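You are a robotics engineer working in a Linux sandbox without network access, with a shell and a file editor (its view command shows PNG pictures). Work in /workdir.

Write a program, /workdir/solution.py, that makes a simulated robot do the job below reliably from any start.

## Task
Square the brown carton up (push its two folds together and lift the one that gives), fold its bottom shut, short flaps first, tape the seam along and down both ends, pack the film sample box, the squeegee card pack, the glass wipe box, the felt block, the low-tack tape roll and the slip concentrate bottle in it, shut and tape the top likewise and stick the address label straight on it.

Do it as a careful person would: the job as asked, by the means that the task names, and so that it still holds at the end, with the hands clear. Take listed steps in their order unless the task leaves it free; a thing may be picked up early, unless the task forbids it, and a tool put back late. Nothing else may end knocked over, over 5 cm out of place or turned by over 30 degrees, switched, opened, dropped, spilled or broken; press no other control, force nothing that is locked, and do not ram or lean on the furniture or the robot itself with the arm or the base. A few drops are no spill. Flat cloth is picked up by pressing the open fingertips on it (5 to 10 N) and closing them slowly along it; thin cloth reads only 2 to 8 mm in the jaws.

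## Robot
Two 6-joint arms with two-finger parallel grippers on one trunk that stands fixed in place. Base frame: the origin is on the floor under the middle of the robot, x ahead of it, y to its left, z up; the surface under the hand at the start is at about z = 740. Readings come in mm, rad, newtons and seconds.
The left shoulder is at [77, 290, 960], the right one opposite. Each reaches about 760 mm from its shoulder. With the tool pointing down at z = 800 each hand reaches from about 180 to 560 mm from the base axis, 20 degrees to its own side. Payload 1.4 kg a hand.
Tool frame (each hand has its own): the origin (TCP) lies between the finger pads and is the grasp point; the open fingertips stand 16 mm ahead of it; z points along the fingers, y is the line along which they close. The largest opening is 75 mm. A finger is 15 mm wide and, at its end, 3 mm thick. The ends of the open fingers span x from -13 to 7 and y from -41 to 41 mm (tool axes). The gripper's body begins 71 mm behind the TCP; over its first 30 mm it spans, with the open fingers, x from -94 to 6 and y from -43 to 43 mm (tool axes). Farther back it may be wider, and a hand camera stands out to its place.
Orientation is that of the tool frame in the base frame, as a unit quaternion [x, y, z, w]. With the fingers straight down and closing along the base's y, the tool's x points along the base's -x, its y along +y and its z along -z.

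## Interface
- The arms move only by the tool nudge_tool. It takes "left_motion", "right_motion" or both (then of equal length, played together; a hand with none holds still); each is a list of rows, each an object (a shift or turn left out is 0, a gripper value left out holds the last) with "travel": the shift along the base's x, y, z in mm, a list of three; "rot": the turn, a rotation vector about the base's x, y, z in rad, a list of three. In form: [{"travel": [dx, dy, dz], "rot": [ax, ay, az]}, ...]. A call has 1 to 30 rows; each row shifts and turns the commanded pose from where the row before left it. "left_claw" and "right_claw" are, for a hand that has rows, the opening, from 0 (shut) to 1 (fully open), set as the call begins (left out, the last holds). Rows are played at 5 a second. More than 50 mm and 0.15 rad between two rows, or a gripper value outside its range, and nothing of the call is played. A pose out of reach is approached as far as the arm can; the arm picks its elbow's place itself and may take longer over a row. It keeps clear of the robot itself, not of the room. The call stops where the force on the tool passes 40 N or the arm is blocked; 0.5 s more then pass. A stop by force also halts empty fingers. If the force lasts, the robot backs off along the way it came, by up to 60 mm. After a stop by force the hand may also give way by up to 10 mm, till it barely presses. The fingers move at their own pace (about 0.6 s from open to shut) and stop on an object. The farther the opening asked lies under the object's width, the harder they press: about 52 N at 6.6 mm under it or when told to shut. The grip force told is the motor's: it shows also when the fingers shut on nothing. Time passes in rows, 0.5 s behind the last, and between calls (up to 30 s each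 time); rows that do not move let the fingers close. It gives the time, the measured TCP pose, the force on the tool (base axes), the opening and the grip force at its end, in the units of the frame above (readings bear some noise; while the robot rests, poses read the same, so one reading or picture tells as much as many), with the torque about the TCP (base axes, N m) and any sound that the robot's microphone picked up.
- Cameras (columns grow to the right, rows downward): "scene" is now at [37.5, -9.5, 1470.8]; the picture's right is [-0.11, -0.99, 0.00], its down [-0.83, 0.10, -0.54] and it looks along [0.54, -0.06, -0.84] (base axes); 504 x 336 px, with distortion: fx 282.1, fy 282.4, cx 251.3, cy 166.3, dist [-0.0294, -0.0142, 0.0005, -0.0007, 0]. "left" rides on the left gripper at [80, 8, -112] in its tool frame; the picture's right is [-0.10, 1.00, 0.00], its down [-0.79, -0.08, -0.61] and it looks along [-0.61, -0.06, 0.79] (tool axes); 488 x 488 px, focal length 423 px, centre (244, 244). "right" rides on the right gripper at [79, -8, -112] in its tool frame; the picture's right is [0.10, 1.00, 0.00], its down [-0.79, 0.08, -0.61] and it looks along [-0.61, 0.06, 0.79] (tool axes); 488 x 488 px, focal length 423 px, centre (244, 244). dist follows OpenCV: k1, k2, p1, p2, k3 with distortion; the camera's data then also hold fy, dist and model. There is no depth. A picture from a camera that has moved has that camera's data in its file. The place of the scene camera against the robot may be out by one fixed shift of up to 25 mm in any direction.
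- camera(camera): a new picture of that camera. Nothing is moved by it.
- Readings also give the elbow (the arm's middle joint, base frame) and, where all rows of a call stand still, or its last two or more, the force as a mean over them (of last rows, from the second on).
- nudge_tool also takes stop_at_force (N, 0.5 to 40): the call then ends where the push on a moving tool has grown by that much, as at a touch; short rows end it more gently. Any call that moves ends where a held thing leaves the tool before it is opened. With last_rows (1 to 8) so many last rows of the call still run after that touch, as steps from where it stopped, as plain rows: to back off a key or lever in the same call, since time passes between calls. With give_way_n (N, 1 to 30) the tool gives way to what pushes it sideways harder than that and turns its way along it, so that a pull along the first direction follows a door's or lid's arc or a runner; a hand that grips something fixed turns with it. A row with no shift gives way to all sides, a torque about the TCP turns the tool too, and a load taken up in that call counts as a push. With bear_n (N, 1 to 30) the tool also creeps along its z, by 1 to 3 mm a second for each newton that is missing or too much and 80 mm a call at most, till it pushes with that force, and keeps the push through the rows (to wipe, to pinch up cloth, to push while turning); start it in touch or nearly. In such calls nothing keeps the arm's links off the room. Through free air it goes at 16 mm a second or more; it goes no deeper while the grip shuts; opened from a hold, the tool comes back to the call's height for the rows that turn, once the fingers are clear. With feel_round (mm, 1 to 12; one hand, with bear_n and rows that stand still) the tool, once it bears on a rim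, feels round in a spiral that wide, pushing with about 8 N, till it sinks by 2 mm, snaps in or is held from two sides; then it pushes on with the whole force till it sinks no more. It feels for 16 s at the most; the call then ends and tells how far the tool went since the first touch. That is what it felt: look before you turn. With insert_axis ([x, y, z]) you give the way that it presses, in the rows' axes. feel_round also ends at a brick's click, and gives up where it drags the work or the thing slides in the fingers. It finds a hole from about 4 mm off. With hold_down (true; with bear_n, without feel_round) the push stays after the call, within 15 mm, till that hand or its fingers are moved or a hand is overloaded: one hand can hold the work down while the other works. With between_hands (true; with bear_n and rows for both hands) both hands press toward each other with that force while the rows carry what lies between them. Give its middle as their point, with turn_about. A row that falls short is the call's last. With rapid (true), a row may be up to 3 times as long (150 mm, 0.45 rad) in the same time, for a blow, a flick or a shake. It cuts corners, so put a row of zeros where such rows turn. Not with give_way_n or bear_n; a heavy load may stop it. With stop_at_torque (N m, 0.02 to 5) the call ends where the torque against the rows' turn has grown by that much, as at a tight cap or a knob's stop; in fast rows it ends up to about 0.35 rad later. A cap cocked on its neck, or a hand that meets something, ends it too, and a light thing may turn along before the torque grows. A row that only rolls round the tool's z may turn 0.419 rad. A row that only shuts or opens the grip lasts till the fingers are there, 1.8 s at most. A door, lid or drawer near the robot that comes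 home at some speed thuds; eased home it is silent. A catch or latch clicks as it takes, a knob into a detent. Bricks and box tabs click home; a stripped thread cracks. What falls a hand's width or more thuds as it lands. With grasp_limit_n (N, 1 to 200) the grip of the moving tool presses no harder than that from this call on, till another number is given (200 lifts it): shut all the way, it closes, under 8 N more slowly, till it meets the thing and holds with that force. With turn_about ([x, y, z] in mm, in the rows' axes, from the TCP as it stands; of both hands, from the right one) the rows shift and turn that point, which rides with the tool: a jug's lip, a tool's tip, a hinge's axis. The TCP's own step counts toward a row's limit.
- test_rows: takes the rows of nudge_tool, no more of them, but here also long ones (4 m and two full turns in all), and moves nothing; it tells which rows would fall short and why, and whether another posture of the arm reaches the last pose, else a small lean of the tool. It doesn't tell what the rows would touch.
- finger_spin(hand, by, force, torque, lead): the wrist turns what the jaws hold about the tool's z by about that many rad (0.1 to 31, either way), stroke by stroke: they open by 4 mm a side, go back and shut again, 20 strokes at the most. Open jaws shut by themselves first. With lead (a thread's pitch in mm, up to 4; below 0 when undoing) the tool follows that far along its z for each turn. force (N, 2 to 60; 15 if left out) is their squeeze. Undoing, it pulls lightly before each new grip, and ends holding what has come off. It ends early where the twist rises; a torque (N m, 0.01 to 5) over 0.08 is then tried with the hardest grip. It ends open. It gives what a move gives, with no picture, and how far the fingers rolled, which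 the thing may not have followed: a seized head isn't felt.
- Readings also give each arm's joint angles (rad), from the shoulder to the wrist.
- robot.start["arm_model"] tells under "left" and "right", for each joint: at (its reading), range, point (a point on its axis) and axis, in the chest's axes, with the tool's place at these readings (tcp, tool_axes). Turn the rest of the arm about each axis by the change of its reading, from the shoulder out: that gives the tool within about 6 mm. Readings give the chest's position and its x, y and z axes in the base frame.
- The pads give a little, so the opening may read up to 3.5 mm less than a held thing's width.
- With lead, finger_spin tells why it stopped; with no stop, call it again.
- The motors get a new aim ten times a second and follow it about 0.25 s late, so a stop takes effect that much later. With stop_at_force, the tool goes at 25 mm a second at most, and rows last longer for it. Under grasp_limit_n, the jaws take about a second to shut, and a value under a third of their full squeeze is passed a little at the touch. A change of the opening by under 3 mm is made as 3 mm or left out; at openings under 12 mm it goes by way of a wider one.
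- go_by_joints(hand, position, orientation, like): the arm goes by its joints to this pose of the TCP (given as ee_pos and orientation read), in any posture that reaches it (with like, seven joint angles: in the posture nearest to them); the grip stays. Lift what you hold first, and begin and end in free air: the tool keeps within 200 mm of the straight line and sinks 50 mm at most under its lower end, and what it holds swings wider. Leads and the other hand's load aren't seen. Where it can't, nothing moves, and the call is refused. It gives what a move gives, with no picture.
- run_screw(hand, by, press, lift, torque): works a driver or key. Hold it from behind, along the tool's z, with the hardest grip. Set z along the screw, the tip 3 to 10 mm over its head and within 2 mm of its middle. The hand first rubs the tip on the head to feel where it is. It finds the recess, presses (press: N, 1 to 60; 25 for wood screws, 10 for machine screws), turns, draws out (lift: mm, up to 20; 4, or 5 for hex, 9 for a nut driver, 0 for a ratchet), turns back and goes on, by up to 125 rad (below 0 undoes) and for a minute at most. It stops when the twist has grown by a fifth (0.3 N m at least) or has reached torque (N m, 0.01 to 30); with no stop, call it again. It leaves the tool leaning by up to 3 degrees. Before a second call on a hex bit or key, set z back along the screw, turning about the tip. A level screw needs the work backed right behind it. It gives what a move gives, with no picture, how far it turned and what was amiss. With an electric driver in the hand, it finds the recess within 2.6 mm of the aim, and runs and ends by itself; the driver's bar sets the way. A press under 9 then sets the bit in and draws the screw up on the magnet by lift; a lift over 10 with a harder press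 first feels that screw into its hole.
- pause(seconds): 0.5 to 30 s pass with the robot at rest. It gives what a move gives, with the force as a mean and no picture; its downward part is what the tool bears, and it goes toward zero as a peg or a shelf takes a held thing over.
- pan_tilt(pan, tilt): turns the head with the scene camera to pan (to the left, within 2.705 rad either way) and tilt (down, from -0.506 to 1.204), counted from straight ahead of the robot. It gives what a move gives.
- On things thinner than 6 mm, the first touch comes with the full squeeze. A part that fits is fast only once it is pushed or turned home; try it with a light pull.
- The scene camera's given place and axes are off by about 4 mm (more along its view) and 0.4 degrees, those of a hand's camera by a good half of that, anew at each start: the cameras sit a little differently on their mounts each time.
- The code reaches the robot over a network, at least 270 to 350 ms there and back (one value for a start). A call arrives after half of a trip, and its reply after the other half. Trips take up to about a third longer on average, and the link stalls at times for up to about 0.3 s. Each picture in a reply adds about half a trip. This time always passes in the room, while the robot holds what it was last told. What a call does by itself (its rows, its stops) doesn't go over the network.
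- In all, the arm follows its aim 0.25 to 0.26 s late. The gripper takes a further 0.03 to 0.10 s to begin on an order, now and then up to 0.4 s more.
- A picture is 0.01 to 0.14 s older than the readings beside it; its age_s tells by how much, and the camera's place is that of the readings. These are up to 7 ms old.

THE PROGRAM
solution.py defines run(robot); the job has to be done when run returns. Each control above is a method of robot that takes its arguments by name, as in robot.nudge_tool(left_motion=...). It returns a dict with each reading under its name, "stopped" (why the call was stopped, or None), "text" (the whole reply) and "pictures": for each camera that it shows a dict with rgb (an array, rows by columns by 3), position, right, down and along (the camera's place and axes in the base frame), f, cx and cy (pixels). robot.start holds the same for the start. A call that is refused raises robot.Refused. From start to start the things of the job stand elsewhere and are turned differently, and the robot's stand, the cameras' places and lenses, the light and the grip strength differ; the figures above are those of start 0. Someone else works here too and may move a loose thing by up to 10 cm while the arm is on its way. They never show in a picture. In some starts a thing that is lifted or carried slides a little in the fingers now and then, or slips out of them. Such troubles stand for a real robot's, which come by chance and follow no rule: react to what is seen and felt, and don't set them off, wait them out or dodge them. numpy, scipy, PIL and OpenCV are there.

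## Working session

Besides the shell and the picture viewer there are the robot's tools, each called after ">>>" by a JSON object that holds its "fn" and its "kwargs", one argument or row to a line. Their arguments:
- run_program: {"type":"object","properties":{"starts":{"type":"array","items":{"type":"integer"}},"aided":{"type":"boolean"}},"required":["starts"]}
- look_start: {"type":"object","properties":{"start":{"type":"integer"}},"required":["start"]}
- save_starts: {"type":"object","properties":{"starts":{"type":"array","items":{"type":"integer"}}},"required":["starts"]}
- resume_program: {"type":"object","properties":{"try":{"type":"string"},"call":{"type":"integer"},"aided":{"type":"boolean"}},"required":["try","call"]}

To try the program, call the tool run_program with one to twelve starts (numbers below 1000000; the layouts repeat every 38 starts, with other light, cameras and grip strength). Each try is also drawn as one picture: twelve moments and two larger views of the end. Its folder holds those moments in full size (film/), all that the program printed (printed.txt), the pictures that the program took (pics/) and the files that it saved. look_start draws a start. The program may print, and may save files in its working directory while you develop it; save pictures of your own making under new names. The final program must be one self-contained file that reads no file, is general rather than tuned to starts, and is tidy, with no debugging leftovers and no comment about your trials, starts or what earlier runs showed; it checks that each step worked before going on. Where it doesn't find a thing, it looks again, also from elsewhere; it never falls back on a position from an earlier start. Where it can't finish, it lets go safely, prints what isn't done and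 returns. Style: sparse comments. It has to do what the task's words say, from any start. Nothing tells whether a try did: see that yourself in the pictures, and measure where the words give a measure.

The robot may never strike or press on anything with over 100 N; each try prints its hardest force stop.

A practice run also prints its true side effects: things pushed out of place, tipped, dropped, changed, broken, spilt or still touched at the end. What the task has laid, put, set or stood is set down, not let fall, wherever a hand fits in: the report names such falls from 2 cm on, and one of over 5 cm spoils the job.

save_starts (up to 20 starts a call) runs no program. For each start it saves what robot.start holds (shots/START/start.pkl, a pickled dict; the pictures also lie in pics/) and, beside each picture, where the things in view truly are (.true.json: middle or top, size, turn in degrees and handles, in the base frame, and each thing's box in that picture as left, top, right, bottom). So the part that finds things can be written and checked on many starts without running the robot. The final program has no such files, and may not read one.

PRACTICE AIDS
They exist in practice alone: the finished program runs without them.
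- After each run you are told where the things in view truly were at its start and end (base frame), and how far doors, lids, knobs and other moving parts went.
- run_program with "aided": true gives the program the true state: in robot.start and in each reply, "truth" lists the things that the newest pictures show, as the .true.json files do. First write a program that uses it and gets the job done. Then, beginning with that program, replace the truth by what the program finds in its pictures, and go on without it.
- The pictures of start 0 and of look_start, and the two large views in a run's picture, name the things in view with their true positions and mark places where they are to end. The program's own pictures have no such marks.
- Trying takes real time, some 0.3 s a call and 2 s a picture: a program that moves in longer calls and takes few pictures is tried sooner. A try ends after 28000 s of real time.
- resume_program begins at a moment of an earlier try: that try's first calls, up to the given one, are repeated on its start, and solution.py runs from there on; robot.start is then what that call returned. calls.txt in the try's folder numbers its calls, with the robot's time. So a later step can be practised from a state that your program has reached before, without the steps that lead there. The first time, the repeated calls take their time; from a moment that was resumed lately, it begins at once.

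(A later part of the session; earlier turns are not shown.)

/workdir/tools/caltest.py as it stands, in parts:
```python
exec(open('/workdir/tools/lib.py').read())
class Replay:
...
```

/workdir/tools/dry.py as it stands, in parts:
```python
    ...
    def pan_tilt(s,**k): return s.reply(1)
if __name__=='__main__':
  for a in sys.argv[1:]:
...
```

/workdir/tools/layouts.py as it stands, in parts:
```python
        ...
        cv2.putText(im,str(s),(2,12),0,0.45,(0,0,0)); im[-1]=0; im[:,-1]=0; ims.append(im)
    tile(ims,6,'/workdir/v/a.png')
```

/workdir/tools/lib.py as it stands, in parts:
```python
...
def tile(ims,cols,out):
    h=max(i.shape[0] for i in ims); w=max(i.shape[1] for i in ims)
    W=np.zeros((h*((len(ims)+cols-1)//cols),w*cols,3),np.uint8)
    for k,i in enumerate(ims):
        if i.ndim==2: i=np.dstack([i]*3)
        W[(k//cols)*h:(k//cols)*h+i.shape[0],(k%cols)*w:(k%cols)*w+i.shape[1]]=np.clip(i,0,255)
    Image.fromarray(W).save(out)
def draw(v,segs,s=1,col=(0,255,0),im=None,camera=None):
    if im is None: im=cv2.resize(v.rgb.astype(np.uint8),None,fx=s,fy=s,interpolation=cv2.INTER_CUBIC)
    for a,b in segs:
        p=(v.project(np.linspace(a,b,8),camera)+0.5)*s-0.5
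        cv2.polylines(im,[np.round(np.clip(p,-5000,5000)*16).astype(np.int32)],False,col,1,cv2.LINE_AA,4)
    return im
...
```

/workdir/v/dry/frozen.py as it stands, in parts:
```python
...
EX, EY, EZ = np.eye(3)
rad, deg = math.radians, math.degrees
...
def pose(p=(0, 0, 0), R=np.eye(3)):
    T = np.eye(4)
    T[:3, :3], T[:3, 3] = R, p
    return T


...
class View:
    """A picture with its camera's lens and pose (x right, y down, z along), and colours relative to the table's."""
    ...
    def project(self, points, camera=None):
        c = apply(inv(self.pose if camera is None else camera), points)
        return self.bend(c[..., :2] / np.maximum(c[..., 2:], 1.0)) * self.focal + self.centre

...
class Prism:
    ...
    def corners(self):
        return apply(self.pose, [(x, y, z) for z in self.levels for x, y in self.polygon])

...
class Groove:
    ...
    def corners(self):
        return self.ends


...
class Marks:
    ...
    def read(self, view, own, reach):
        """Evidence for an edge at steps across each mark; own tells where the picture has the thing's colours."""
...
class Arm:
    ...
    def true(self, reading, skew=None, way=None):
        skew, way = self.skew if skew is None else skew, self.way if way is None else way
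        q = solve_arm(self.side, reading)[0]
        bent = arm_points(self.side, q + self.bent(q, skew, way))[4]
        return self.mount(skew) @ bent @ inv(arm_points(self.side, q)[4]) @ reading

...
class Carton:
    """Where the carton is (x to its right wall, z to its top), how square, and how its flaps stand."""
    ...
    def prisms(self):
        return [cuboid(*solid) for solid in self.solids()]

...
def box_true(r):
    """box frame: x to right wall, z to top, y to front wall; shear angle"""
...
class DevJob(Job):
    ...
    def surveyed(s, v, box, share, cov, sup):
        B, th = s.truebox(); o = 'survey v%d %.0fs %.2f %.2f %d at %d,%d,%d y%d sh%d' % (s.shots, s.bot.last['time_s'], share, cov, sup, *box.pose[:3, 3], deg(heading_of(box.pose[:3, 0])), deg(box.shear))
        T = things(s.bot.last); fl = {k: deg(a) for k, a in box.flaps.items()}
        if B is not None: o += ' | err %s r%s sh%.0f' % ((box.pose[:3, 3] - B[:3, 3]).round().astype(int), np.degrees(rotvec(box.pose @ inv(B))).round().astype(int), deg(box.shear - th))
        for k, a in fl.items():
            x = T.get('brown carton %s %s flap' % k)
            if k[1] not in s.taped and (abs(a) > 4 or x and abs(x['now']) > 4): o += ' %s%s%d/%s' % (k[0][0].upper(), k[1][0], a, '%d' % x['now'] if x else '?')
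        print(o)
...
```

>>> {"fn": "run_program", "kwargs": {
  "starts": [15],
  "aided": true
}}

```text
start 15: the program ran to its end; ended at 344 s after 167 calls; force stops 0; side effects: none; picture: runs/061_start15/film.png
truly, at the start (base frame, mm): brown carton middle [445.0, 35.0, 742.0], turned -90.0 degrees; film sample box middle [599.0, 401.0, 758.0], turned -113.0 degrees; brown carton inside top [400.0, 35.0, 818.0], turned -90.0 degrees; squeegee card pack middle [481.0, 327.0, 749.0], turned 11.0 degrees; glass wipe box middle [629.0, 127.0, 754.0], turned 49.0 degrees; felt block middle [365.0, 252.0, 752.0], turned 155.0 degrees; low-tack tape roll middle [314.0, 398.0, 749.0], turned 112.0 degrees; slip concentrate bottle middle [697.0, 279.0, 775.0], turned -142.0 degrees; brown carton left bottom flap middle [360.0, 70.0, 748.0], turned to 0.0 degrees (shut 90.0, open 0.0); brown carton back bottom flap middle [356.0, -115.0, 751.0], turned to 0.0 degrees (shut 90.0, open 0.0); brown carton front bottom flap middle [356.0, 35.0, 742.0], turned to 0.0 degrees (shut 90.0, open 0.0); brown carton left wall middle [445.0, 70.0, 748.0], turned to 2.0 degrees (shut 90.0, open 0.0); brown carton back wall middle [445.0, -115.0, 751.0], turned to 178.0 degrees (shut 90.0, open 0.0); brown carton left top flap middle [530.0, 70.0, 748.0], turned to 0.0 degrees (shut 90.0, open 0.0); brown carton front top flap middle [534.0, 35.0, 742.0], turned to 0.0 degrees (shut 90.0, open 0.0); brown carton back top flap middle [534.0, -115.0, 751.0], turned to 0.0 degrees (shut 90.0, open 0.0)
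truly, at the end (base frame, mm): brown carton middle [512.0, -101.0, 866.0], turned -27.0 degrees; film sample box middle [599.0, 401.0, 758.0], turned -113.0 degrees; squeegee card pack middle [481.0, 327.0, 749.0], turned 11.0 degrees; glass wipe box middle [418.0, 465.0, 754.0], turned 25.0 degrees; felt block middle [365.0, 252.0, 752.0], turned 155.0 degrees; low-tack tape roll middle [314.0, 398.0, 749.0], turned 112.0 degrees; address label middle [630.0, -285.0, 815.0], turned -90.0 degrees; brown carton front bottom flap middle [511.0, -102.0, 955.0], turned to -1.1 degrees (shut 90.0, open 0.0); brown carton back bottom flap middle [590.0, 35.0, 955.0], turned to -5.1 degrees (shut 90.0, open 0.0); brown carton left bottom flap middle [479.0, 0.0, 932.0], turned to 60.0 degrees (shut 90.0, open 0.0); brown carton right bottom flap middle [622.0, -70.0, 935.0], turned to 55.7 degrees (shut 90.0, open 0.0); brown carton back wall middle [588.0, 32.0, 866.0], turned to 92.8 degrees (shut 90.0, open 0.0); brown carton right wall middle [649.0, -86.0, 866.0], turned to 87.2 degrees (shut 90.0, open 0.0); brown carton left wall middle [450.0, 17.0, 866.0], turned to 87.2 degrees (shut 90.0, open 0.0); brown carton front top flap middle [512.0, -101.0, 778.0], turned to 0.3 degrees (shut 90.0, open 0.0); brown carton left top flap middle [451.0, 16.0, 781.0], turned to 0.9 degrees (shut 90.0, open 0.0)
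truly, parts that move: brown carton left bottom flap turns from 90 (shut) to 0 (open) degrees: 0 at the start, -1 to 101.2 on the way, 60 at the end; brown carton back bottom flap turns from 90 (shut) to 0 (open) degrees: 0 at the start, -16.5 to 0 on the way, -5.1 at the end; brown carton front bottom flap turns from 90 (shut) to 0 (open) degrees: 0 at the start, -1.8 to 8.4 on the way, -1.1 at the end; brown carton left wall turns from 90 (shut) to 0 (open) degrees: 2 at the start, 2 to 135 on the way, 87.2 at the end; brown carton back wall turns from 90 (shut) to 0 (open) degrees: 178 at the start, 45 to 178 on the way, 92.8 at the end; brown carton left top flap turns from 90 (shut) to 0 (open) degrees: 0 at the start, 0 to 2.7 on the way, 0.9 at the end; brown carton front top flap turns from 90 (shut) to 0 (open) degrees: 0 at the start, -1.2 to 4.2 on the way, 0.3 at the end; brown carton back top flap turns from 90 (shut) to 0 (open) degrees: 0 at the start, 0 to 11.3 on the way, 5.7 at the end
FAILED after ['stand it bottom up'] Trouble('found no way to fold the back bottom flap (-30)')
```

```bash
cd /workdir; cat runs/061_start15/log.txt
```

```text
   poster [717.14, 26.45, -0.01, 0.51, 422.84, 305.01]
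cal [1, 2, 1, 3, 4, 3, 1, 2, 2, 2, 3, 1, 2, 1, 2, 2, 1, 1, 2, 2, 4] [10.6  3.4 -1.2] 1
gauge [-7.6 -0.1] 0.16059470234802092
   poster [726.81, 30.35, -0.0, 0.51, 422.26, 304.73]
   stock v29 glass 1.68 [621 126] err [ 0. -1.] 2
   stock v29 low-t 1.65 [305 398] err [-1. -0.] 0
   stock v29 squee 1.62 [472 329] err [-1.  2.] 1
   stock v29 film  1.81 [591 401] err [-1.  0.] -0
   stock v29 felt  1.63 [358 253] err [1. 1.] -1
   stock v29 slip  1.55 [697 283] err [8. 4.] 0
CK look round 94s call +53 cpu 17
   choose tape the carton here [14.3]
   choose pack the carton here [24.7]
   flat spot 21.8 [437.2 -40.2  -1.6] [437.2 -40.2  -1.6]
   spots [437.2 -40.2 -89.9] [460. -50. 145.] [385.4  45.7 142. ]
CK plan the work 94s call +53 cpu 22
   clearing glass wipe box [621.5 126.3]
   choose reach the glass wipe box [10.7, 'left']
   confirm v30 0.79 0.97 [618. 128. 754.]
   confirm v31 0.90 0.97 [524. 245. 754.]
   clearing glass wipe box [524.3 245.3]
   choose put the glass wipe box down [25.0]
   confirm v32 0.90 0.96 [524. 245. 754.]
   gripped w46.8 134s box 445,-40,746 yaw-90 z1.00,0.00,0.00 sh2  | l e-1,1,-3 F0,0,-1 r e-1,-4,-1 F0,0,-1 
CK make room 145s call +76 cpu 24
   flat spot 21.8 [437.2 -40.2  -1.6] [437.2 -40.2  -1.6]
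survey v33 150s 0.93 0.99 46 at 437,-40,746 y-90 sh2 | err [ 0  1 -1] r[0 0 0] sh0
   lift 164s box 448,-38,759 yaw-89 z1.00,0.01,-0.00 sh12  | l e5,1,-1 F0,20,-2 r e10,-2,4 F1,-21,-1 
   arc 166s box 448,-34,772 yaw-90 z1.00,-0.00,-0.00 sh22  | l e6,0,0 F0,10,0 r e7,-1,1 F1,-11,0 
   arc 168s box 448,-24,792 yaw-90 z1.00,-0.01,0.00 sh39  | l e6,0,1 F0,5,1 r e4,-6,1 F0,-7,2 
   arc 171s box 448,7,815 yaw-90 z1.00,-0.01,0.00 sh71  | l e6,-1,1 F0,3,1 r e4,-6,11 F-1,-4,6 
   arc 173s box 448,32,820 yaw-90 z1.00,-0.00,-0.00 sh90 Lt2 | l e6,-1,1 F0,3,2 r e4,-8,15 F0,-3,5 
survey v34 178s 0.94 0.99 77 at 439,-28,785 y-91 sh34 | err [ 0  0 -1] r[-1  0  0] sh-0
survey v34 178s 0.62 0.95 11 at 436,-39,746 y-91 sh2 | err [ -2 -11 -40] r[-1  0  0] sh-32
survey v34 178s 0.94 0.99 77 at 439,-28,785 y-91 sh34 | err [ 0  0 -1] r[-1  0  0] sh-0
survey v34 178s 0.94 0.99 77 at 438,-28,785 y-91 sh34 | err [ 0  0 -1] r[-1  0  0] sh-0
survey v35 183s 0.95 0.99 78 at 438,-28,785 y-91 sh34 | err [ 0  0 -1] r[-1  0  0] sh-0
   fork 194s box 442,6,810 yaw-90 z1.00,0.01,0.01 sh62  | l e0,7,1 F0,7,5 r e-2,-1,-4 F0,-5,3 
   >> [197.1] stopped in row 11 (right hand): the held thing left the tool; the commanded pose is now the measured one
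   fork 198s box 443,55,818 yaw-90 z1.00,0.01,-0.00 sh102  | l e0,7,1 F0,7,4 r e-2,10,1 F0,0,8 
   alone 202s box 442,60,815 yaw-90 z1.00,0.01,-0.00 sh105  | l e-1,-1,-3 F0,0,0 r e-3,10,1 F0,1,9 
   most 207s box 442,87,796 yaw-89 z1.00,0.02,-0.00 sh135  | l e-1,0,-2 F0,0,0 r e-5,-7,9 F-3,-5,11 
survey v36 213s 0.86 0.99 72 at 430,0,818 y-87 sh86 | err [1 1 0] r[0 0 0] sh-1
survey v36 213s 0.85 0.99 64 at 430,4,818 y-86 sh83 | err [0 5 0] r[0 0 1] sh-4
survey v36 213s 0.86 0.99 72 at 430,0,818 y-87 sh86 | err [1 1 0] r[0 0 0] sh-1
survey v36 213s 0.81 0.98 58 at 431,-8,818 y-87 sh93 | err [ 1 -8  0] r[0 0 0] sh6
CK square the carton up 213s call +109 cpu 31
   choose stand the carton up [15.9, 'left', 25, 30, -40]
   pinched 230s box 430,0,826 yaw-86 z0.99,0.07,-0.11 sh86 Bb-16 Ft4 | l e2,-4,8 F0,0,3 r e-3,-3,-3 F0,-1,-3 
   path 235s box 451,-64,892 yaw-35 z0.04,0.11,-0.99 sh86 Bb-6 | l e-1,-2,1 F0,0,0 r e-3,-3,-3 F0,-1,-2 
   down 237s box 458,-51,868 yaw-36 sh82  | l e0,-6,2 F0,-1,0 r e-3,-3,-3 F0,-1,-2 
   open 239s box 458,-50,866 yaw-36 sh82 Bb-3 | l e0,-4,-1 F0,-1,-1 r e-3,-3,-3 F0,-1,-2 
survey v37 241s 0.91 0.98 88 at 451,-51,866 y-36 sh82 | err [1 0 0] r[0 0 0] sh-0
survey v37 241s 0.32 0.86 -7 at 527,-30,818 y-84 sh89 | err [ 77  20 -48] r[ 46 -80 -38] sh7
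CK stand it bottom up 241s call +120 cpu 34
   choose fold the right bottom flap [-0.8, 'right', 200, 30]
   press 252s box 460,-48,866 yaw-36 sh82 Bb-4 Rb25 | l e-1,-1,-2 F0,0,-2 r e5,-2,1 F4,1,8 
   press 254s box 461,-48,866 yaw-38 sh86 Bb-6 Rb70 | l e-1,-1,-2 F0,0,-2 r e-4,1,-17 F3,2,5 
   press 256s box 462,-48,866 yaw-38 sh88 Bb-6 Rb99 | l e-1,-1,-2 F0,0,-2 r e-1,-6,-13 F4,1,6 
survey v38 261s 0.92 0.97 57 at 461,-52,866 y-38 sh87 | err [ 2 -1  0] r[0 0 0] sh-0 Bb-5/-6 Rb79/?
   choose fold the left bottom flap [4.7, 'right', 160, -30]
   press 274s box 469,-54,866 yaw-38 sh87 Bb-6 Lb19 | l e-1,-2,-2 F0,0,-2 r e-7,2,4 F-3,0,6 
   press 276s box 469,-54,866 yaw-38 sh87 Bb-6 Lb54 | l e-1,-2,-2 F0,0,-2 r e-2,-2,0 F-1,-1,6 
   press 278s box 469,-54,866 yaw-38 sh87 Bb-6 Lb51 | l e-1,-2,-2 F0,0,-2 r e-12,8,38 F-4,-1,11 
survey v39 284s 0.90 0.97 78 at 462,-54,866 y-38 sh86 | err [ 0 -1  0] r[0 0 0] sh-0 Bb-6/-6 Lb97/27 Rb77/56
   choose set the right bottom flap [-1.1, 'right', -35]
   level 295s box 586,-97,870 yaw-40 z0.03,0.04,-1.00 sh85 Bb-6 Lb26 Rb55 | l e-2,-2,-2 F0,0,-2 r e3,5,7 F-1,-1,11 
   deep 297s box 590,-92,866 yaw-40 sh85 Bb-6 Lb26 Rb55 | l e-2,-2,-2 F0,0,-2 r e17,20,48 F-4,-2,17 
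   squeezed 298s box 590,-92,866 yaw-40 sh85 Bb-6 Lb26 Rb55 | l e-2,-2,-2 F0,0,-2 r e17,20,49 F-3,-1,15 
survey v40 309s 0.92 0.98 68 at 577,-98,866 y-40 sh84 | err [ 0 -1  0] r[ 0  0 -1] sh-0 Bb-5/-6 Lb83/26 Rb84/?
CK short bottom 309s call +150 cpu 39
   choose fold the front bottom flap [7.5, "(5, ['right', -20, 90], 23, (32, -20, 45, -90), 27)"]
   pinned 322s box 541,-61,866 yaw-38 sh87 Bb-6 Lb100 | l e-10,8,-27 F1,-1,3 r e-1,-1,-4 F-4,-1,2 
   press 329s box 548,-53,866 yaw-37 sh87 Bb-5 Fb8 Lb101 Bt6 | l e-6,13,-27 F2,-1,3 r e-2,-6,2 F-3,-2,11 
   press 332s box 556,-44,865 yaw-29 sh87 Bb-5 Fb8 Lb101 Bt11 | l e-3,18,-28 F2,0,3 r e3,-12,26 F-4,-2,13 
   >> [334.6] stopped in row 8 (right hand): the arm was blocked (hand on something outside); the commanded pose is now the measured one
   press 335s box 570,-24,866 yaw-21 sh87 Bb-5 Fb3 Lb97 Bt7 | l e0,0,0 F0,0,0 r e0,0,0 F0,0,0 stopped in row 8 (right hand): the arm was blocked (hand on something outside); the commanded pose is now the measured one
survey v41 344s 0.91 0.97 69 at 543,-35,866 y-27 sh86 | err [ 1 -1  0] r[ 0  0 -1] sh-1 Bt0/5 Bb-3/-5 Lb74/60 Rb85/55
Traceback (most recent call last):
  File "solution.py", line 2705, in run
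    try: j.work()
         ~~~~~~^^
  File "solution.py", line 2488, in work
    step()
    ~~~~^^
  File "solution.py", line 2473, in <lambda>
    yield 'fold the bottom', lambda: self.shut('bottom')
                                     ~~~~~~~~~^^^^^^^^^^
  File "solution.py", line 2451, in shut
    self.press_flap(second, end, pinned=first)
    ~~~~~~~~~~~~~~~^^^^^^^^^^^^^^^^^^^^^^^^^^^
  File "solution.py", line 1052, in press_flap
    _, sweep, steps, pin = self.choose(self.pairs(soles, self.pins(pinned, end, wall)), what, -8)
                           ~~~~~~~~~~~^^^^^^^^^^^^^^^^^^^^^^^^^^^^^^^^^^^^^^^^^^^^^^^^^^^^^^^^^^^
  File "solution.py", line 949, in choose
    raise Trouble('found no way to ' + what + ('' if best is None else ' (%.0f)' % best[0]))
<run_path>.Trouble: found no way to fold the back bottom flap (-30)
```

View /workdir/runs/061_start15/film.png

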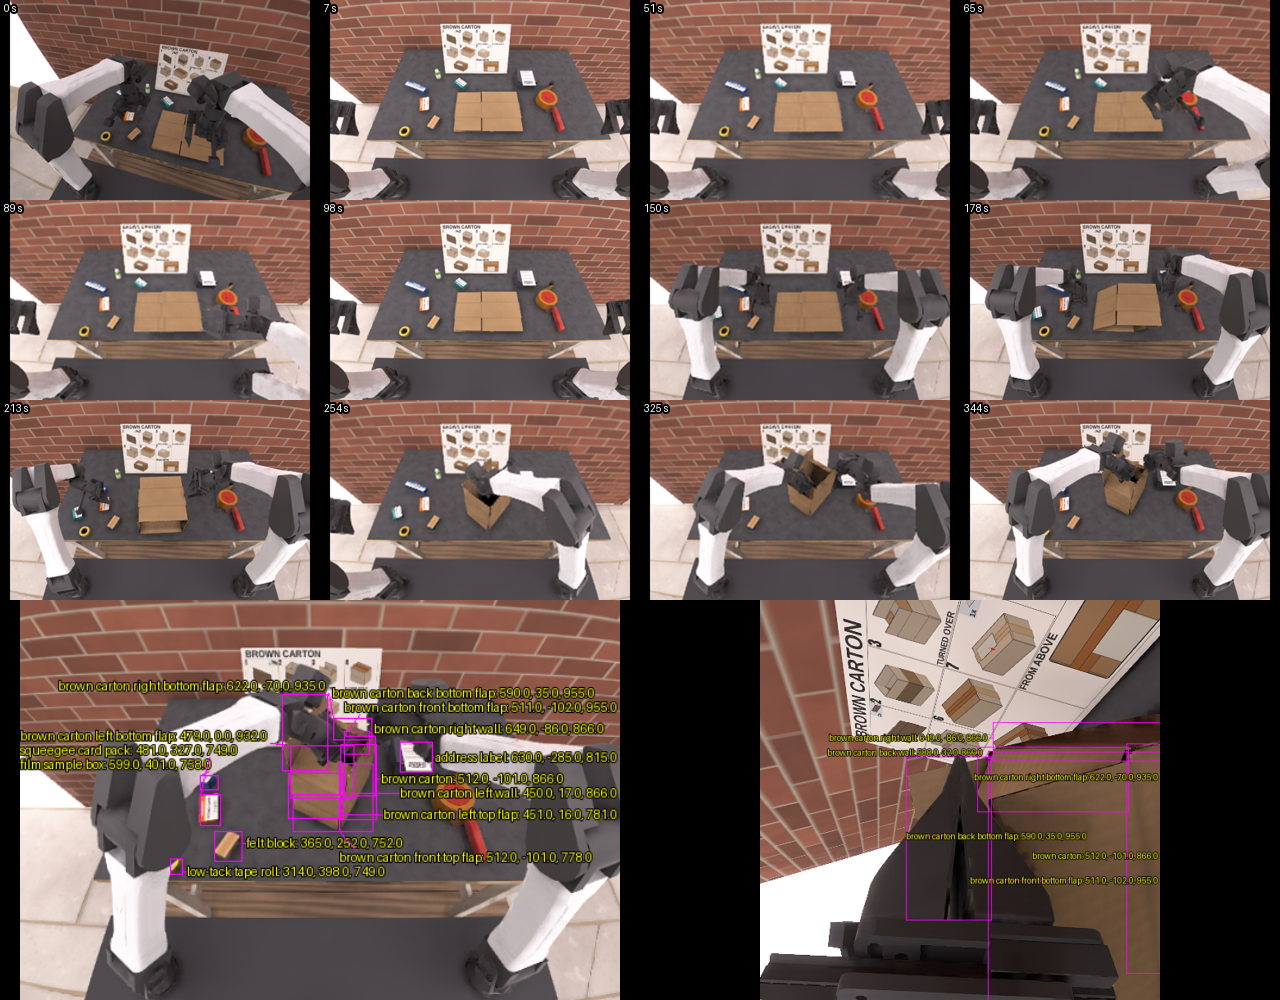

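```bash
cd /workdir; ls tools; ls runs/061_start15 runs/061_start15/film; sed -n 120,152p runs/061_start15/calls.txt | cut -c1-200; cat tools/lib.py; cat tools/mont.py
```

```text
caltest.py
dry.py
dryall.sh
fitcal.py
last.sh
layouts.py
lib.py
mk.sh
mont.py
up.py
runs/061_start15:
calls.txt
ck_145.1_-0.429_210.9_make-room.pkl
ck_212.8_-0.218_428.4_square-the-carton-up.pkl
ck_240.6_0.557_208.0_stand-it-bottom-up.pkl
ck_308.6_-0.806_543.7_short-bottom.pkl
ck_94.0_-0.812_211.0_look-round.pkl
ck_94.0_-0.812_211.0_plan-the-work.pkl
film
film.png
log.txt
pics
printed.txt
solution.py
v001.pkl
v002.pkl
v003.pkl
v004.pkl
v005.pkl
v006.pkl
v007.pkl
v008.pkl
v009.pkl
v010.pkl
v011.pkl
v012.pkl
v013.pkl
v014.pkl
v015.pkl
v016.pkl
v017.pkl
v018.pkl
v019.pkl
v020.pkl
v021.pkl
v022.pkl
v023.pkl
v024.pkl
v025.pkl
v026.pkl
v027.pkl
v028.pkl
v029.pkl
v030.pkl
v031.pkl
v032.pkl
v033.pkl
v034.pkl
v035.pkl
v036.pkl
v037.pkl
v038.pkl
v039.pkl
v040.pkl
v041.pkl

runs/061_start15/film:
00_0s.png
01_7s.png
02_51s.png
03_65s.png
04_89s.png
05_98s.png
06_150s.png
07_178s.png
08_213s.png
09_254s.png
10_325s.png
11_344s.png
120 240.9 s camera
121 247.2 s nudge_tool
122 248.3 s nudge_tool
123 249.7 s nudge_tool
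124 251.9 s nudge_tool
125 253.9 s nudge_tool
126 256.0 s nudge_tool
127 258.8 s pause
128 261.1 s nudge_tool
129 261.4 s camera
130 268.6 s nudge_tool
131 269.7 s nudge_tool
132 270.7 s nudge_tool
133 272.2 s nudge_tool
134 274.3 s nudge_tool
135 276.3 s nudge_tool
136 278.4 s nudge_tool
137 281.2 s pause
138 283.5 s nudge_tool
139 283.8 s camera
140 289.1 s nudge_tool
141 290.2 s nudge_tool
142 291.2 s nudge_tool
143 292.4 s nudge_tool
144 294.6 s nudge_tool
145 296.6 s nudge_tool
146 298.1 s nudge_tool
147 305.0 s pause
148 306.6 s nudge_tool
149 308.6 s nudge_tool
150 308.9 s camera
151 315.8 s nudge_tool
152 317.2 s nudge_tool
exec(''.join(open('/workdir/'+f).read() for f in open('/workdir/src/ORDER').read().split())+open('/workdir/src/dev.py').read())
from PIL import Image, ImageDraw
def tile(ims,cols,out):
    h=max(i.shape[0] for i in ims); w=max(i.shape[1] for i in ims)
    W=np.zeros((h*((len(ims)+cols-1)//cols),w*cols,3),np.uint8)
    for k,i in enumerate(ims):
        if i.ndim==2: i=np.dstack([i]*3)
        W[(k//cols)*h:(k//cols)*h+i.shape[0],(k%cols)*w:(k%cols)*w+i.shape[1]]=np.clip(i,0,255)
    Image.fromarray(W).save(out)
def draw(v,segs,s=1,col=(0,255,0),im=None,camera=None):
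    if im is None: im=cv2.resize(v.rgb.astype(np.uint8),None,fx=s,fy=s,interpolation=cv2.INTER_CUBIC)
    for a,b in segs:
        p=(v.project(np.linspace(a,b,8),camera)+0.5)*s-0.5
        cv2.polylines(im,[np.round(np.clip(p,-5000,5000)*16).astype(np.int32)],False,col,1,cv2.LINE_AA,4)
    return im
def loadpic(path):
    d=json.load(open(path[:-4]+'.json')); d['rgb']=np.array(Image.open(path).convert('RGB')); return d
def loadview(f):
    p,P,at,T=pickle.load(open(f,'rb')); v=View(p); v.pose=P; v.at=at; v.T=T; return v
def ortho(v,F,xr,yr,s=3):
    """picture rectified on the plane z=0 of F; x up, y left"""
    X,Y=np.meshgrid(np.arange(xr[1],xr[0],-1/s),np.arange(yr[1],yr[0],-1/s),indexing='ij')
    p=v.project(apply(F,np.stack([X,Y,0*X],-1))); im=sample(v.rgb,p); im[~v.inside(p,0)]=0
    im=np.ascontiguousarray((255*(np.clip(im,0,255)/255)**0.6).astype(np.uint8))
    for x in range(int(math.ceil(xr[0]/20))*20,int(xr[1]),20):
        r=min(int((xr[1]-x)*s),im.shape[0]-1); im[r,::4]=(0,255,0); cv2.putText(im,str(x),(2,r),0,0.35,(0,255,255))
    for y in range(int(math.ceil(yr[0]/20))*20,int(yr[1]),20):
        c=min(int((yr[1]-y)*s),im.shape[1]-1); im[::4,c]=(0,255,0); cv2.putText(im,str(y),(c,10),0,0.35,(0,255,255))
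    return im
def tri(obs):
    A=np.zeros((3,3));B=np.zeros(3)
    for v,p in obs:
        d=unit(v.rays(np.array(p,float))); M=np.eye(3)-np.outer(d,d); A+=M; B+=M@v.pose[:3,3]
    x=np.linalg.solve(A,B); return x,[round(norm(v.project(x)-p),1) for v,p in obs]
class FakeRobot:
    start=pickle.load(open('/workdir/shots/15/start.pkl','rb'))
    def nudge_tool(s,**k): return {**s.start,'stopped':None,'text':''}
def fake():
    b=Bot(FakeRobot()); QUIET[0]=True; b.memo={}; b.start=15
    for h in SIDES: b.arm[h].aim=pose((200,SIGN[h]*480,1000),facing(-EZ,-EX))
    return b
import sys
from PIL import Image, ImageDraw
# mont.py out scale cols files...   (file may end in :r to rotate 180)
out=sys.argv[1]; s=float(sys.argv[2]); cols=int(sys.argv[3]); ims=[]
for f in sys.argv[4:]:
    r=f.endswith(':r'); f=f[:-2] if r else f
    im=Image.open(f).convert('RGB')
    if r: im=im.rotate(180)
    im=im.resize((int(im.width*s),int(im.height*s)),Image.BICUBIC)
    ImageDraw.Draw(im).text((3,3),f.split('/')[-1][:-4],fill=(255,255,0)); ims.append(im)
w=max(i.width for i in ims); h=max(i.height for i in ims)
W=Image.new('RGB',(w*cols,h*((len(ims)+cols-1)//cols)))
for k,i in enumerate(ims): W.paste(i,((k%cols)*w,(k//cols)*h))
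W.save(out)
```

```bash
cd /workdir; cat > tools/vv.py <<'E'
"""vv.py RUN n n n [-t] [-m] : crops of saved views round the carton -> v/a.png (t: true box overlay, m: mask)"""
import sys,glob,os
exec(open('/workdir/tools/lib.py').read())
def loadv(run,n):
    d=pickle.load(open(glob.glob('/workdir/runs/%03d_*'%int(run))[0]+'/v%03d.pkl'%int(n),'rb')) if str(run).isdigit() else pickle.load(open('%s/v%03d.pkl'%(run,int(n)),'rb'))
    P=d['pose']; v=View(dict(rgb=d['rgb'],right=P[:3,0],along=P[:3,2],position=P[:3,3],f=d['focal'][0],fy=d['focal'][1],cx=d['centre'][0],cy=d['centre'][1],dist=d['dist']))
    v.open=np.unpackbits(d['open'])[:v.open.size].reshape(v.open.shape).astype(np.float32); v.d=d
    v.box=None
    if d['box']: v.box=Carton(None,0); v.box.__dict__.update(d['box'])
    B,th=box_true({'truth':list(d['truth'].values())}); v.true=None
    if B is not None:
        v.true=Carton(d['gauge']@B,th); v.known=[]
        if v.box: v.true.flaps.update(v.box.flaps)
        for k in v.true.flaps:
            x=d['truth'].get('brown carton %s %s flap'%k)
            if x: v.true.flaps[k]=rad(x['now']); v.known.append(k)
    return v
def edges(parts):
    out=[]
    for p in parts:
        c=p.corners()
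        out+=[(c[a],c[b]) for a,b,_,_ in p.edges()] if isinstance(p,Prism) else [tuple(c)]
    return out
def crop(v,centre,s,half=70,parts=(),mask=False,gamma=0.8):
    im=cv2.resize((255*(v.rgb/255)**gamma).astype(np.uint8),None,fx=s,fy=s,interpolation=cv2.INTER_CUBIC)
    if mask:
        m=cv2.resize(v.open,None,fx=s,fy=s,interpolation=cv2.INTER_NEAREST)<0.5; im[m]=(im[m]*0.6+(0,0,80)).astype(np.uint8)
    for p,col in parts: draw(v,edges(p),s,col,im)
    if centre is None: return im
    c=(v.project(centre)*s).astype(int); h=int(half*s); im=np.pad(im,((2*h,2*h),(2*h,2*h),(0,0)))
    return im[c[1]+h:c[1]+3*h,c[0]+h:c[0]+3*h]
if __name__=='__main__':
    a=[x for x in sys.argv[1:] if x[0]!='-']; ims=[]
    for n in a[1:]:
        v=loadv(a[0],n); box=v.true or v.box; sc=v.d['name']=='scene'
        im=np.ascontiguousarray(crop(v,box.pose[:3,3]+30*EZ if sc and '-f' not in sys.argv else None,(3.5 if '-f' not in sys.argv else 1) if sc else 1,70,[(box.prisms(),(0,255,0))]*('-t' in sys.argv),'-m' in sys.argv)); cv2.putText(im,n,(3,14),0,0.5,(255,255,0)); ims.append(im)
    if os.path.exists('/workdir/v/a.png'): os.remove('/workdir/v/a.png')
    tile(ims,min(3,len(ims)),'/workdir/v/a.png')
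E
python3 tools/vv.py 61 37 38 39 40 41
```

```text
(no output)
```

View /workdir/v/a.png

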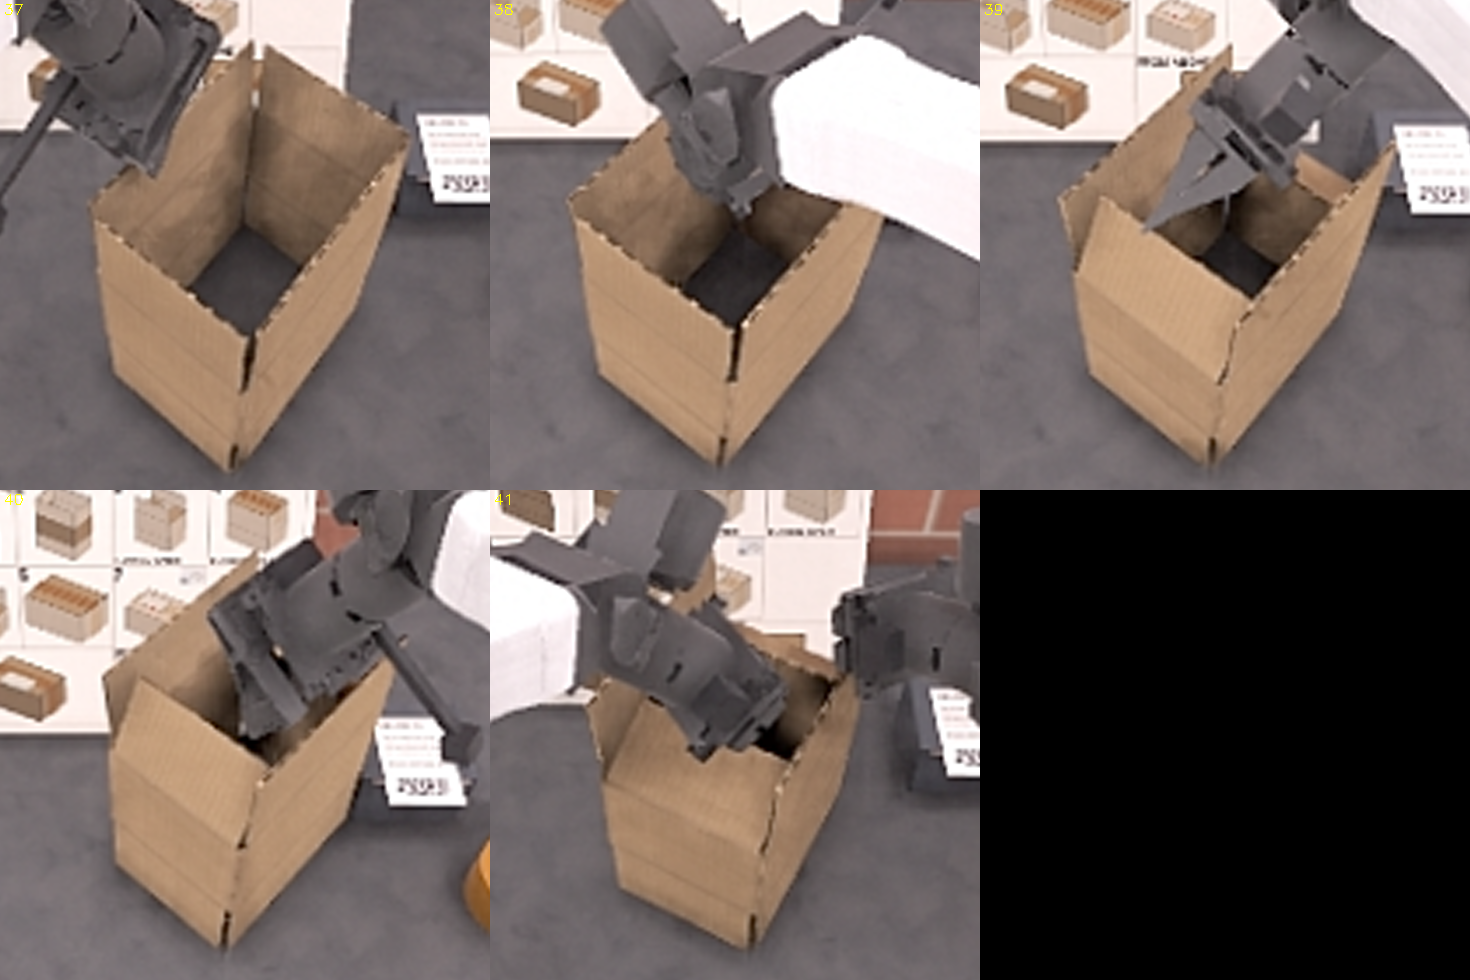

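```bash
cd /workdir; for r in 030 031 038 049 050; do echo == $r; cat runs/${r}_*/printed.txt runs/${r}_*/log.txt 2>/dev/null | grep -E "choose|press|level|deep|squeez|pinned" | cut -c1-170 | head -42; done
```

```text
== 030
   choose stand the carton up [17.07, 'left', 25, 30, 0]
   choose fold the left bottom flap [-7.22, 'right', 160, -60]
press 96s box 421,-39,866 yaw-61 sh79 Lb15 | l e1,1,1 F0,0,-1 r e1,6,9 F-1,3,5 
press 99s box 409,-39,866 yaw-69 sh87 Lb75 | l e1,1,1 F0,0,-1 r e7,-3,-7 F0,-1,5 
press 102s box 410,-45,866 yaw-69 sh88 Lb113 | l e0,1,1 F0,0,-1 r e0,1,0 F-1,1,5 
   choose fold the right bottom flap [9.72, 'right', 200, 30]
press 117s box 403,-29,866 yaw-70 sh86 Lb59 Rb15 | l e0,1,0 F0,0,-1 r e0,-9,9 F2,-2,5 
press 120s box 404,-29,866 yaw-70 sh86 Lb57 Rb59 | l e0,1,0 F0,0,-1 r e0,-1,12 F-1,0,9 
press 123s box 395,-15,866 yaw-73 sh88 Bb-4 Lb65 Rb129 | l e0,1,0 F0,0,-1 r e-4,-4,-5 F0,-1,8 
   choose set the left bottom flap [6.07, 'left', 20]
level 136s box 392,-9,866 yaw-74 sh87 Bb-4 Lb108 Rb68 | l e-6,4,-8 F0,0,4 r e1,4,1 F0,0,-1 
deep 138s box 392,-7,866 yaw-74 sh87 Bb-4 Lb134 | l e-5,2,-6 F0,0,4 r e1,5,1 F0,0,-1 
squeezed 140s box 391,-6,866 yaw-74 sh88 Bb-4 Lb140 | l e0,0,0 F0,0,0 r e1,5,1 F0,0,-1 stopped in row 3 (left hand): the held thing left the tool; the commanded pose is n
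   choose set the right bottom flap [3.82, 'right', -20]
level 155s box 393,1,866 yaw-76 sh88 Bb-4 Lb79 Rb111 | l e-1,0,-1 F0,1,-2 r e-12,-5,-11 F0,0,3 
deep 157s box 393,1,866 yaw-75 sh87 Bb-4 Rb134 | l e-1,0,-2 F0,1,-2 r e-13,-6,-4 F-2,0,5 
squeezed 159s box 390,5,866 yaw-74 sh90 Bb-4 Rb148 | l e-1,0,-2 F0,1,-2 r e-14,-5,-5 F-2,0,3 
   choose fold the front bottom flap [21.65, 'left', 0, -30]
press 174s box 414,-3,866 yaw-74 sh89 Bb-4 Fb11 Lb79 Rb83 Bt5 Ft-2 | l e-3,-4,8 F-2,-1,9 r e-4,5,-2 F0,0,1 
press 176s box 432,0,863 yaw-74 sh91 Bb-4 Fb21 Lb80 Rb83 Bt18 Ft-12 | l e1,-6,31 F-4,0,17 r e-4,5,-2 F0,0,1 
press 179s box 422,-1,865 yaw-74 sh91 Bb-4 Fb25 Lb81 Bt10 Ft-5 | l e26,6,57 F-1,2,24 r e-4,5,-2 F0,0,1 
   choose fold the back bottom flap [14.32, 'right', 180, 60]
press 195s box 384,-8,866 yaw-74 sh90 Bb12 Fb34 Lb84 Bt2 | l e1,-1,-1 F0,0,-1 r e4,2,8 F0,0,10 
press 197s box 364,-14,864 yaw-74 sh90 Bb9 Fb42 Lb86 Rb85 | l e1,-1,-1 F1,0,-1 r e12,4,34 F2,0,16 
press 201s box 362,-16,866 yaw-74 sh90 Bb9 Fb25 Lb83 Bt5 | l e1,-1,-1 F1,0,-1 r e0,0,0 F0,0,0 stopped in row 7 (right hand): the arm was blocked (hand on something outsid
== 031
   choose set the left bottom flap [20.64, 'left', 20]
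squeezed 136s box 393,-9,866 yaw-74 sh88 Bb-4 Lb114 Rb68 | l e-2,2,-7 F0,0,1 r e0,5,1 F0,0,-1 
   choose set the left bottom flap [20.63, 'left', 20]
squeezed 164s box 393,-9,866 yaw-74 sh87 Bb-4 Lb114 Rb68 | l e-6,4,-5 F0,0,0 r e0,5,0 F0,0,-1 
   choose set the left bottom flap [20.71, 'left', 20]
squeezed 208s box 393,-8,866 yaw-75 sh87 Bb-4 Lb118 Rb68 | l e-7,3,-8 F0,0,1 r e0,5,0 F0,0,-2 
   choose set the left bottom flap [3.58, 'left', 20]
squeezed 250s box 389,-13,866 yaw-77 sh86 Bb-4 Lb155 Rb68 | l e-9,0,-3 F-1,-1,3 r e0,5,0 F0,0,-2 
   choose set the right bottom flap [3.28, 'right', -20]
squeezed 267s box 382,7,866 yaw-77 sh92 Bb-4 Rb157 | l e0,-3,-1 F0,0,0 r e-14,-6,-5 F-2,0,5 
    for w in LONG[::-1]: j.press_flap(w,'bottom',92,dwell=15*(w=='front'))
  File "solution.py", line 733, in press_flap
    h, _, _, steps, above = self.choose(options(), 'fold the %s %s flap' % (wall, end), -8)
  File "solution.py", line 672, in choose
== 038
   choose stand the carton up [16.07, 'left', 25, 30, 0]
   choose fold the left bottom flap [0.88, 'right', 180, -30]
press 100s box 439,-64,866 yaw-38 sh76 Bb-4 Fb-2 Lb18 | l e-1,0,0 F0,0,-2 r e-7,7,9 F-2,2,7 
press 103s box 424,-77,866 yaw-48 sh87 Bb-4 Fb-2 Lb69 | l e-1,-1,0 F0,0,-2 r e-1,-2,1 F0,0,6 
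press 106s box 429,-83,866 yaw-48 sh87 Bb-4 Lb115 | l e-1,-1,0 F0,0,-2 r e-5,-2,-6 F0,1,4 
   choose fold the right bottom flap [11.11, 'right', 180, 0]
press 122s box 417,-68,866 yaw-49 sh86 Bb-4 Lb61 Rb13 | l e-1,-1,0 F0,0,-2 r e6,-4,12 F2,-1,6 
press 126s box 418,-68,866 yaw-48 sh86 Bb-4 Lb57 | l e-1,-1,0 F0,0,-2 r e5,4,21 F-1,1,10 
press 128s box 410,-61,866 yaw-50 sh88 Bb-4 Lb57 Rb102 | l e-1,-1,0 F0,0,-2 r e7,-1,9 F1,-1,5 
   choose set the left bottom flap [3.41, 'right', 10]
level 141s box 408,-58,866 yaw-50 sh88 Bb-4 Lb114 | l e-1,-1,0 F0,0,-2 r e-4,-1,-15 F0,1,2 
deep 143s box 408,-59,866 yaw-50 sh87 Bb-4 Lb137 | l e-1,-1,0 F0,0,-2 r e-6,-6,-9 F0,0,4 
squeezed 145s box 410,-64,867 yaw-51 sh83 Bb-5 Lb159 | l e-1,-1,0 F0,0,-2 r e-8,-5,-10 F-1,0,1 
   choose set the right bottom flap [3.57, 'right', -20]
level 165s box 403,-49,866 yaw-53 sh88 Bb-5 Lb96 Rb98 | l e-1,-1,0 F0,0,-2 r e-7,-1,-3 F1,0,2 
deep 167s box 403,-49,866 yaw-53 sh88 Bb-5 Rb128 | l e-1,-1,0 F0,0,-2 r e-8,-1,0 F0,0,3 
squeezed 169s box 388,-47,866 yaw-48 sh91 Bb-5 Rb157 | l e-1,-1,0 F0,0,-2 r e-6,-4,0 F0,-1,1 
   choose fold the front bottom flap [15.59, 'right', 0, -90]
press 191s box 408,-46,866 yaw-48 sh87 Bb-5 Fb17 Lb96 Rb96 | l e-2,-2,0 F0,0,-2 r e1,-1,7 F-3,-4,11 
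press 194s box 391,-61,869 yaw-48 z0.04,0.04,-1.00 sh87 Bb-5 Fb72 Lb96 Rb96 | l e-2,-2,0 F0,0,-2 r e0,-2,-9 F1,1,7 
press 197s box 369,-81,876 yaw-48 z0.18,0.16,-0.97 sh87 Bb-5 Fb90 Lb96 Rb96 | l e-2,-2,0 F0,0,-2 r e4,-8,-2 F0,-2,9 
   choose fold the back bottom flap [14.91, 'left', 160, -60]
press 215s box 402,-54,866 yaw-49 sh87 Bb7 Fb52 Lb95 Bt-2 Ft3 | l e8,6,6 F2,1,10 r e-4,-1,1 F0,0,-2 
press 217s box 407,-49,866 yaw-49 sh87 Bb53 Fb55 Lb95 Rb95 Bt3 | l e2,1,5 F-1,0,11 r e-4,-1,1 F0,0,-1 
press 220s box 405,-51,866 yaw-49 sh87 Bb90 Fb80 Lb95 Ft2 | l e5,9,1 F0,1,10 r e-4,-1,1 F0,0,-1 
   choose hold the carton [np.float64(6.93), 60, 150, 55, 120]
== 049
   choose move the carton [np.float64(26.87)]
   choose fold the left top flap [16.61, 'right', 180, 0]
press 844s box 431,-34,792 yaw141 sh87 Bb90 Rb89 Ft-3 Lt31 | l e2,2,2 F-1,1,0 r e2,-1,4 F2,0,7 
press 847s box 428,-33,792 yaw141 sh87 Bb90 Lb89 Ft-3 Lt79 | l e2,2,2 F-1,1,0 r e-3,0,-8 F1,1,4 
press 850s box 428,-33,792 yaw141 sh87 Fb90 Lb89 Ft-3 Lt113 | l e2,2,2 F-1,1,0 r e-5,-1,-11 F1,0,2 
   choose fold the right top flap [11.55, 'right', 160, -30]
press 868s box 429,-34,792 yaw141 sh87 Bb90 Lb89 Ft-3 Rt26 | l e2,2,1 F0,1,0 r e-4,4,5 F-1,1,6 
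press 872s box 429,-34,792 yaw141 sh87 Bb90 Ft-3 Lt57 Rt55 | l e2,2,1 F-1,1,0 r e-6,8,18 F-1,1,10 
press 874s box 438,-47,792 yaw143 sh87 Bb90 Fb90 Ft-3 Rt103 | l e2,2,1 F-1,1,0 r e-7,6,8 F-1,1,6 
   choose set the left top flap [4.21, 'right', -20]
level 886s box 444,-55,792 yaw144 sh87 Bb90 Lb89 Ft-3 Lt111 | l e2,2,1 F-1,1,0 r e-11,-4,-18 F1,0,2 
deep 888s box 444,-55,792 yaw144 sh87 Bb90 Fb90 Lb89 Lt126 | l e2,2,1 F-1,2,0 r e-14,-5,-9 F-1,-1,5 
squeezed 890s box 430,-61,792 yaw151 sh87 Bb90 Fb90 Lb89 Lt147 | l e2,2,1 F-1,2,0 r e-9,-8,-10 F0,-1,2 
   choose fold the front top flap [-0.22, 'right', 20, -60]
   choose hold the right top flap [22.2, 32, -15, 30, -90]
pinned 912s box 430,-61,792 yaw151 sh87 Ft-2 Lt88 Rt89 | l e2,-2,3 F1,-1,3 r e0,-1,-6 F1,0,-1 
press 920s box 432,-58,792 yaw153 sh87 Bb90 Ft17 Lt88 Rt90 | l e1,0,2 F1,0,3 r e-2,-7,5 F-3,-6,13 
press 923s box 433,-56,792 yaw156 sh87 Bb90 Ft52 Lt88 Rt100 | l e-3,10,-5 F1,1,2 r e3,3,4 F1,1,9 
press 926s box 433,-56,792 yaw156 sh87 Bb90 Ft82 Lt89 Rt100 | l e-2,10,-5 F1,1,2 r e0,-1,6 F-1,-1,8 
   choose fold the back top flap [2.96, 'right', 200, -90]
press 943s box 421,-78,792 yaw154 sh88 Bb90 Bt5 Ft43 Lt88 Rt84 | l e-1,-2,-1 F0,0,-1 r e4,7,6 F2,4,10 
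press 946s box 421,-80,792 yaw154 sh89 Bb90 Bt25 Ft42 Lt88 Rt85 | l e-1,-2,-1 F0,0,-1 r e5,7,22 F0,2,14 
press 948s box 421,-80,792 yaw154 sh89 Bb90 Bt28 Ft46 Lt88 Rt85 | l e-1,-2,-1 F0,0,-1 r e7,16,53 F-1,3,19 
== 050
   choose fold the left top flap [0.8, 'right', 180, 30]
press 843s box 431,-34,792 yaw141 sh87 Bb90 Rb89 Ft-3 Lt22 | l e1,2,2 F-1,1,0 r e4,-4,3 F2,-1,6 
press 846s box 431,-34,792 yaw141 sh87 Bb90 Lb89 Ft-3 Lt62 | l e1,2,2 F-1,1,0 r e-3,0,-6 F0,0,5 
press 848s box 431,-34,792 yaw141 sh87 Bb90 Lb89 Ft-3 Lt95 | l e1,2,2 F-1,1,0 r e-1,-3,-8 F1,0,4 
   choose fold the right top flap [10.52, 'right', 160, 0]
press 868s box 431,-34,792 yaw141 sh87 Bb90 Lb89 Ft-3 Rt22 | l e2,2,1 F-1,2,-1 r e-5,4,5 F-1,2,6 
press 871s box 431,-34,792 yaw141 sh87 Bb90 Ft-3 Lt53 Rt55 | l e2,2,1 F-1,2,-1 r e0,1,2 F1,1,6 
press 873s box 431,-34,792 yaw142 sh87 Bb90 Ft-3 Lt57 Rt52 | l e2,2,1 F-1,2,-1 r e-11,9,39 F-4,0,11 
   choose set the left top flap [4.21, 'right', -20]
level 888s box 432,-34,792 yaw142 sh87 Bb90 Lb89 Ft-3 Lt110 | l e2,2,1 F-1,1,0 r e-7,-4,-15 F1,0,3 
deep 890s box 432,-34,792 yaw142 sh87 Bb90 Fb90 Lb89 Lt127 | l e2,2,1 F-1,2,0 r e-12,-5,-9 F-1,-1,5 
squeezed 892s box 419,-39,792 yaw147 sh87 Bb90 Fb90 Lb89 Lt147 | l e2,2,1 F-1,2,0 r e-8,-8,-9 F0,-1,3 
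   choose fold the front top flap [5.6, "(3.4012073654681734, ['right', 20, -60], 21.96608066391967, (20, -20, 45, -90), np.float64(30.696314518888443))"]
pinned 919s box 418,-39,792 yaw147 sh87 Bb89 Fb89 Ft-2 Rt93 | l e-3,0,-3 F1,-1,2 r e-1,-1,-2 F0,-1,1 
press 923s box 418,-39,792 yaw147 sh87 Bb90 Ft26 Lt88 Rt93 | l e-3,0,-3 F1,-1,2 r e0,-2,2 F-1,-3,10 
press 926s box 418,-39,792 yaw147 sh87 Bb90 Ft58 Lt88 Rt95 | l e-3,0,-3 F1,-2,1 r e1,0,-2 F0,0,8 
press 929s box 418,-39,792 yaw147 sh87 Bb90 Ft90 Lt90 Rt105 | l e-4,4,-9 F2,-2,-1 r e0,-3,-3 F0,0,6 
   choose fold the back top flap [0.46, "(-1.9498836439625058, ['right', 200, -90], 24.1, (85, -20, 30, -90), np.float64(26.249895584021473))"]
pinned 950s box 416,-42,792 yaw145 sh87 Bb90 Fb90 Ft90 Lt90 Rt90 | l e-7,-9,1 F-1,-1,6 r e1,-1,-1 F0,-1,0 
press 954s box 416,-42,792 yaw145 sh87 Bb90 Fb90 Bt28 Ft90 Lt90 Rt90 | l e-7,-9,1 F-1,-1,6 r e0,0,-1 F0,0,7 
press 956s box 416,-42,792 yaw145 sh87 Bb90 Lb89 Bt70 Ft90 Lt90 | l e-7,-9,1 F-1,-1,6 r e-4,-6,-18 F0,-2,5 
press 959s box 416,-42,792 yaw145 sh87 Bb90 Fb90 Bt82 Ft90 Lt90 | l e-7,-9,1 F-1,-1,6 r e0,0,2 F0,0,7 
```

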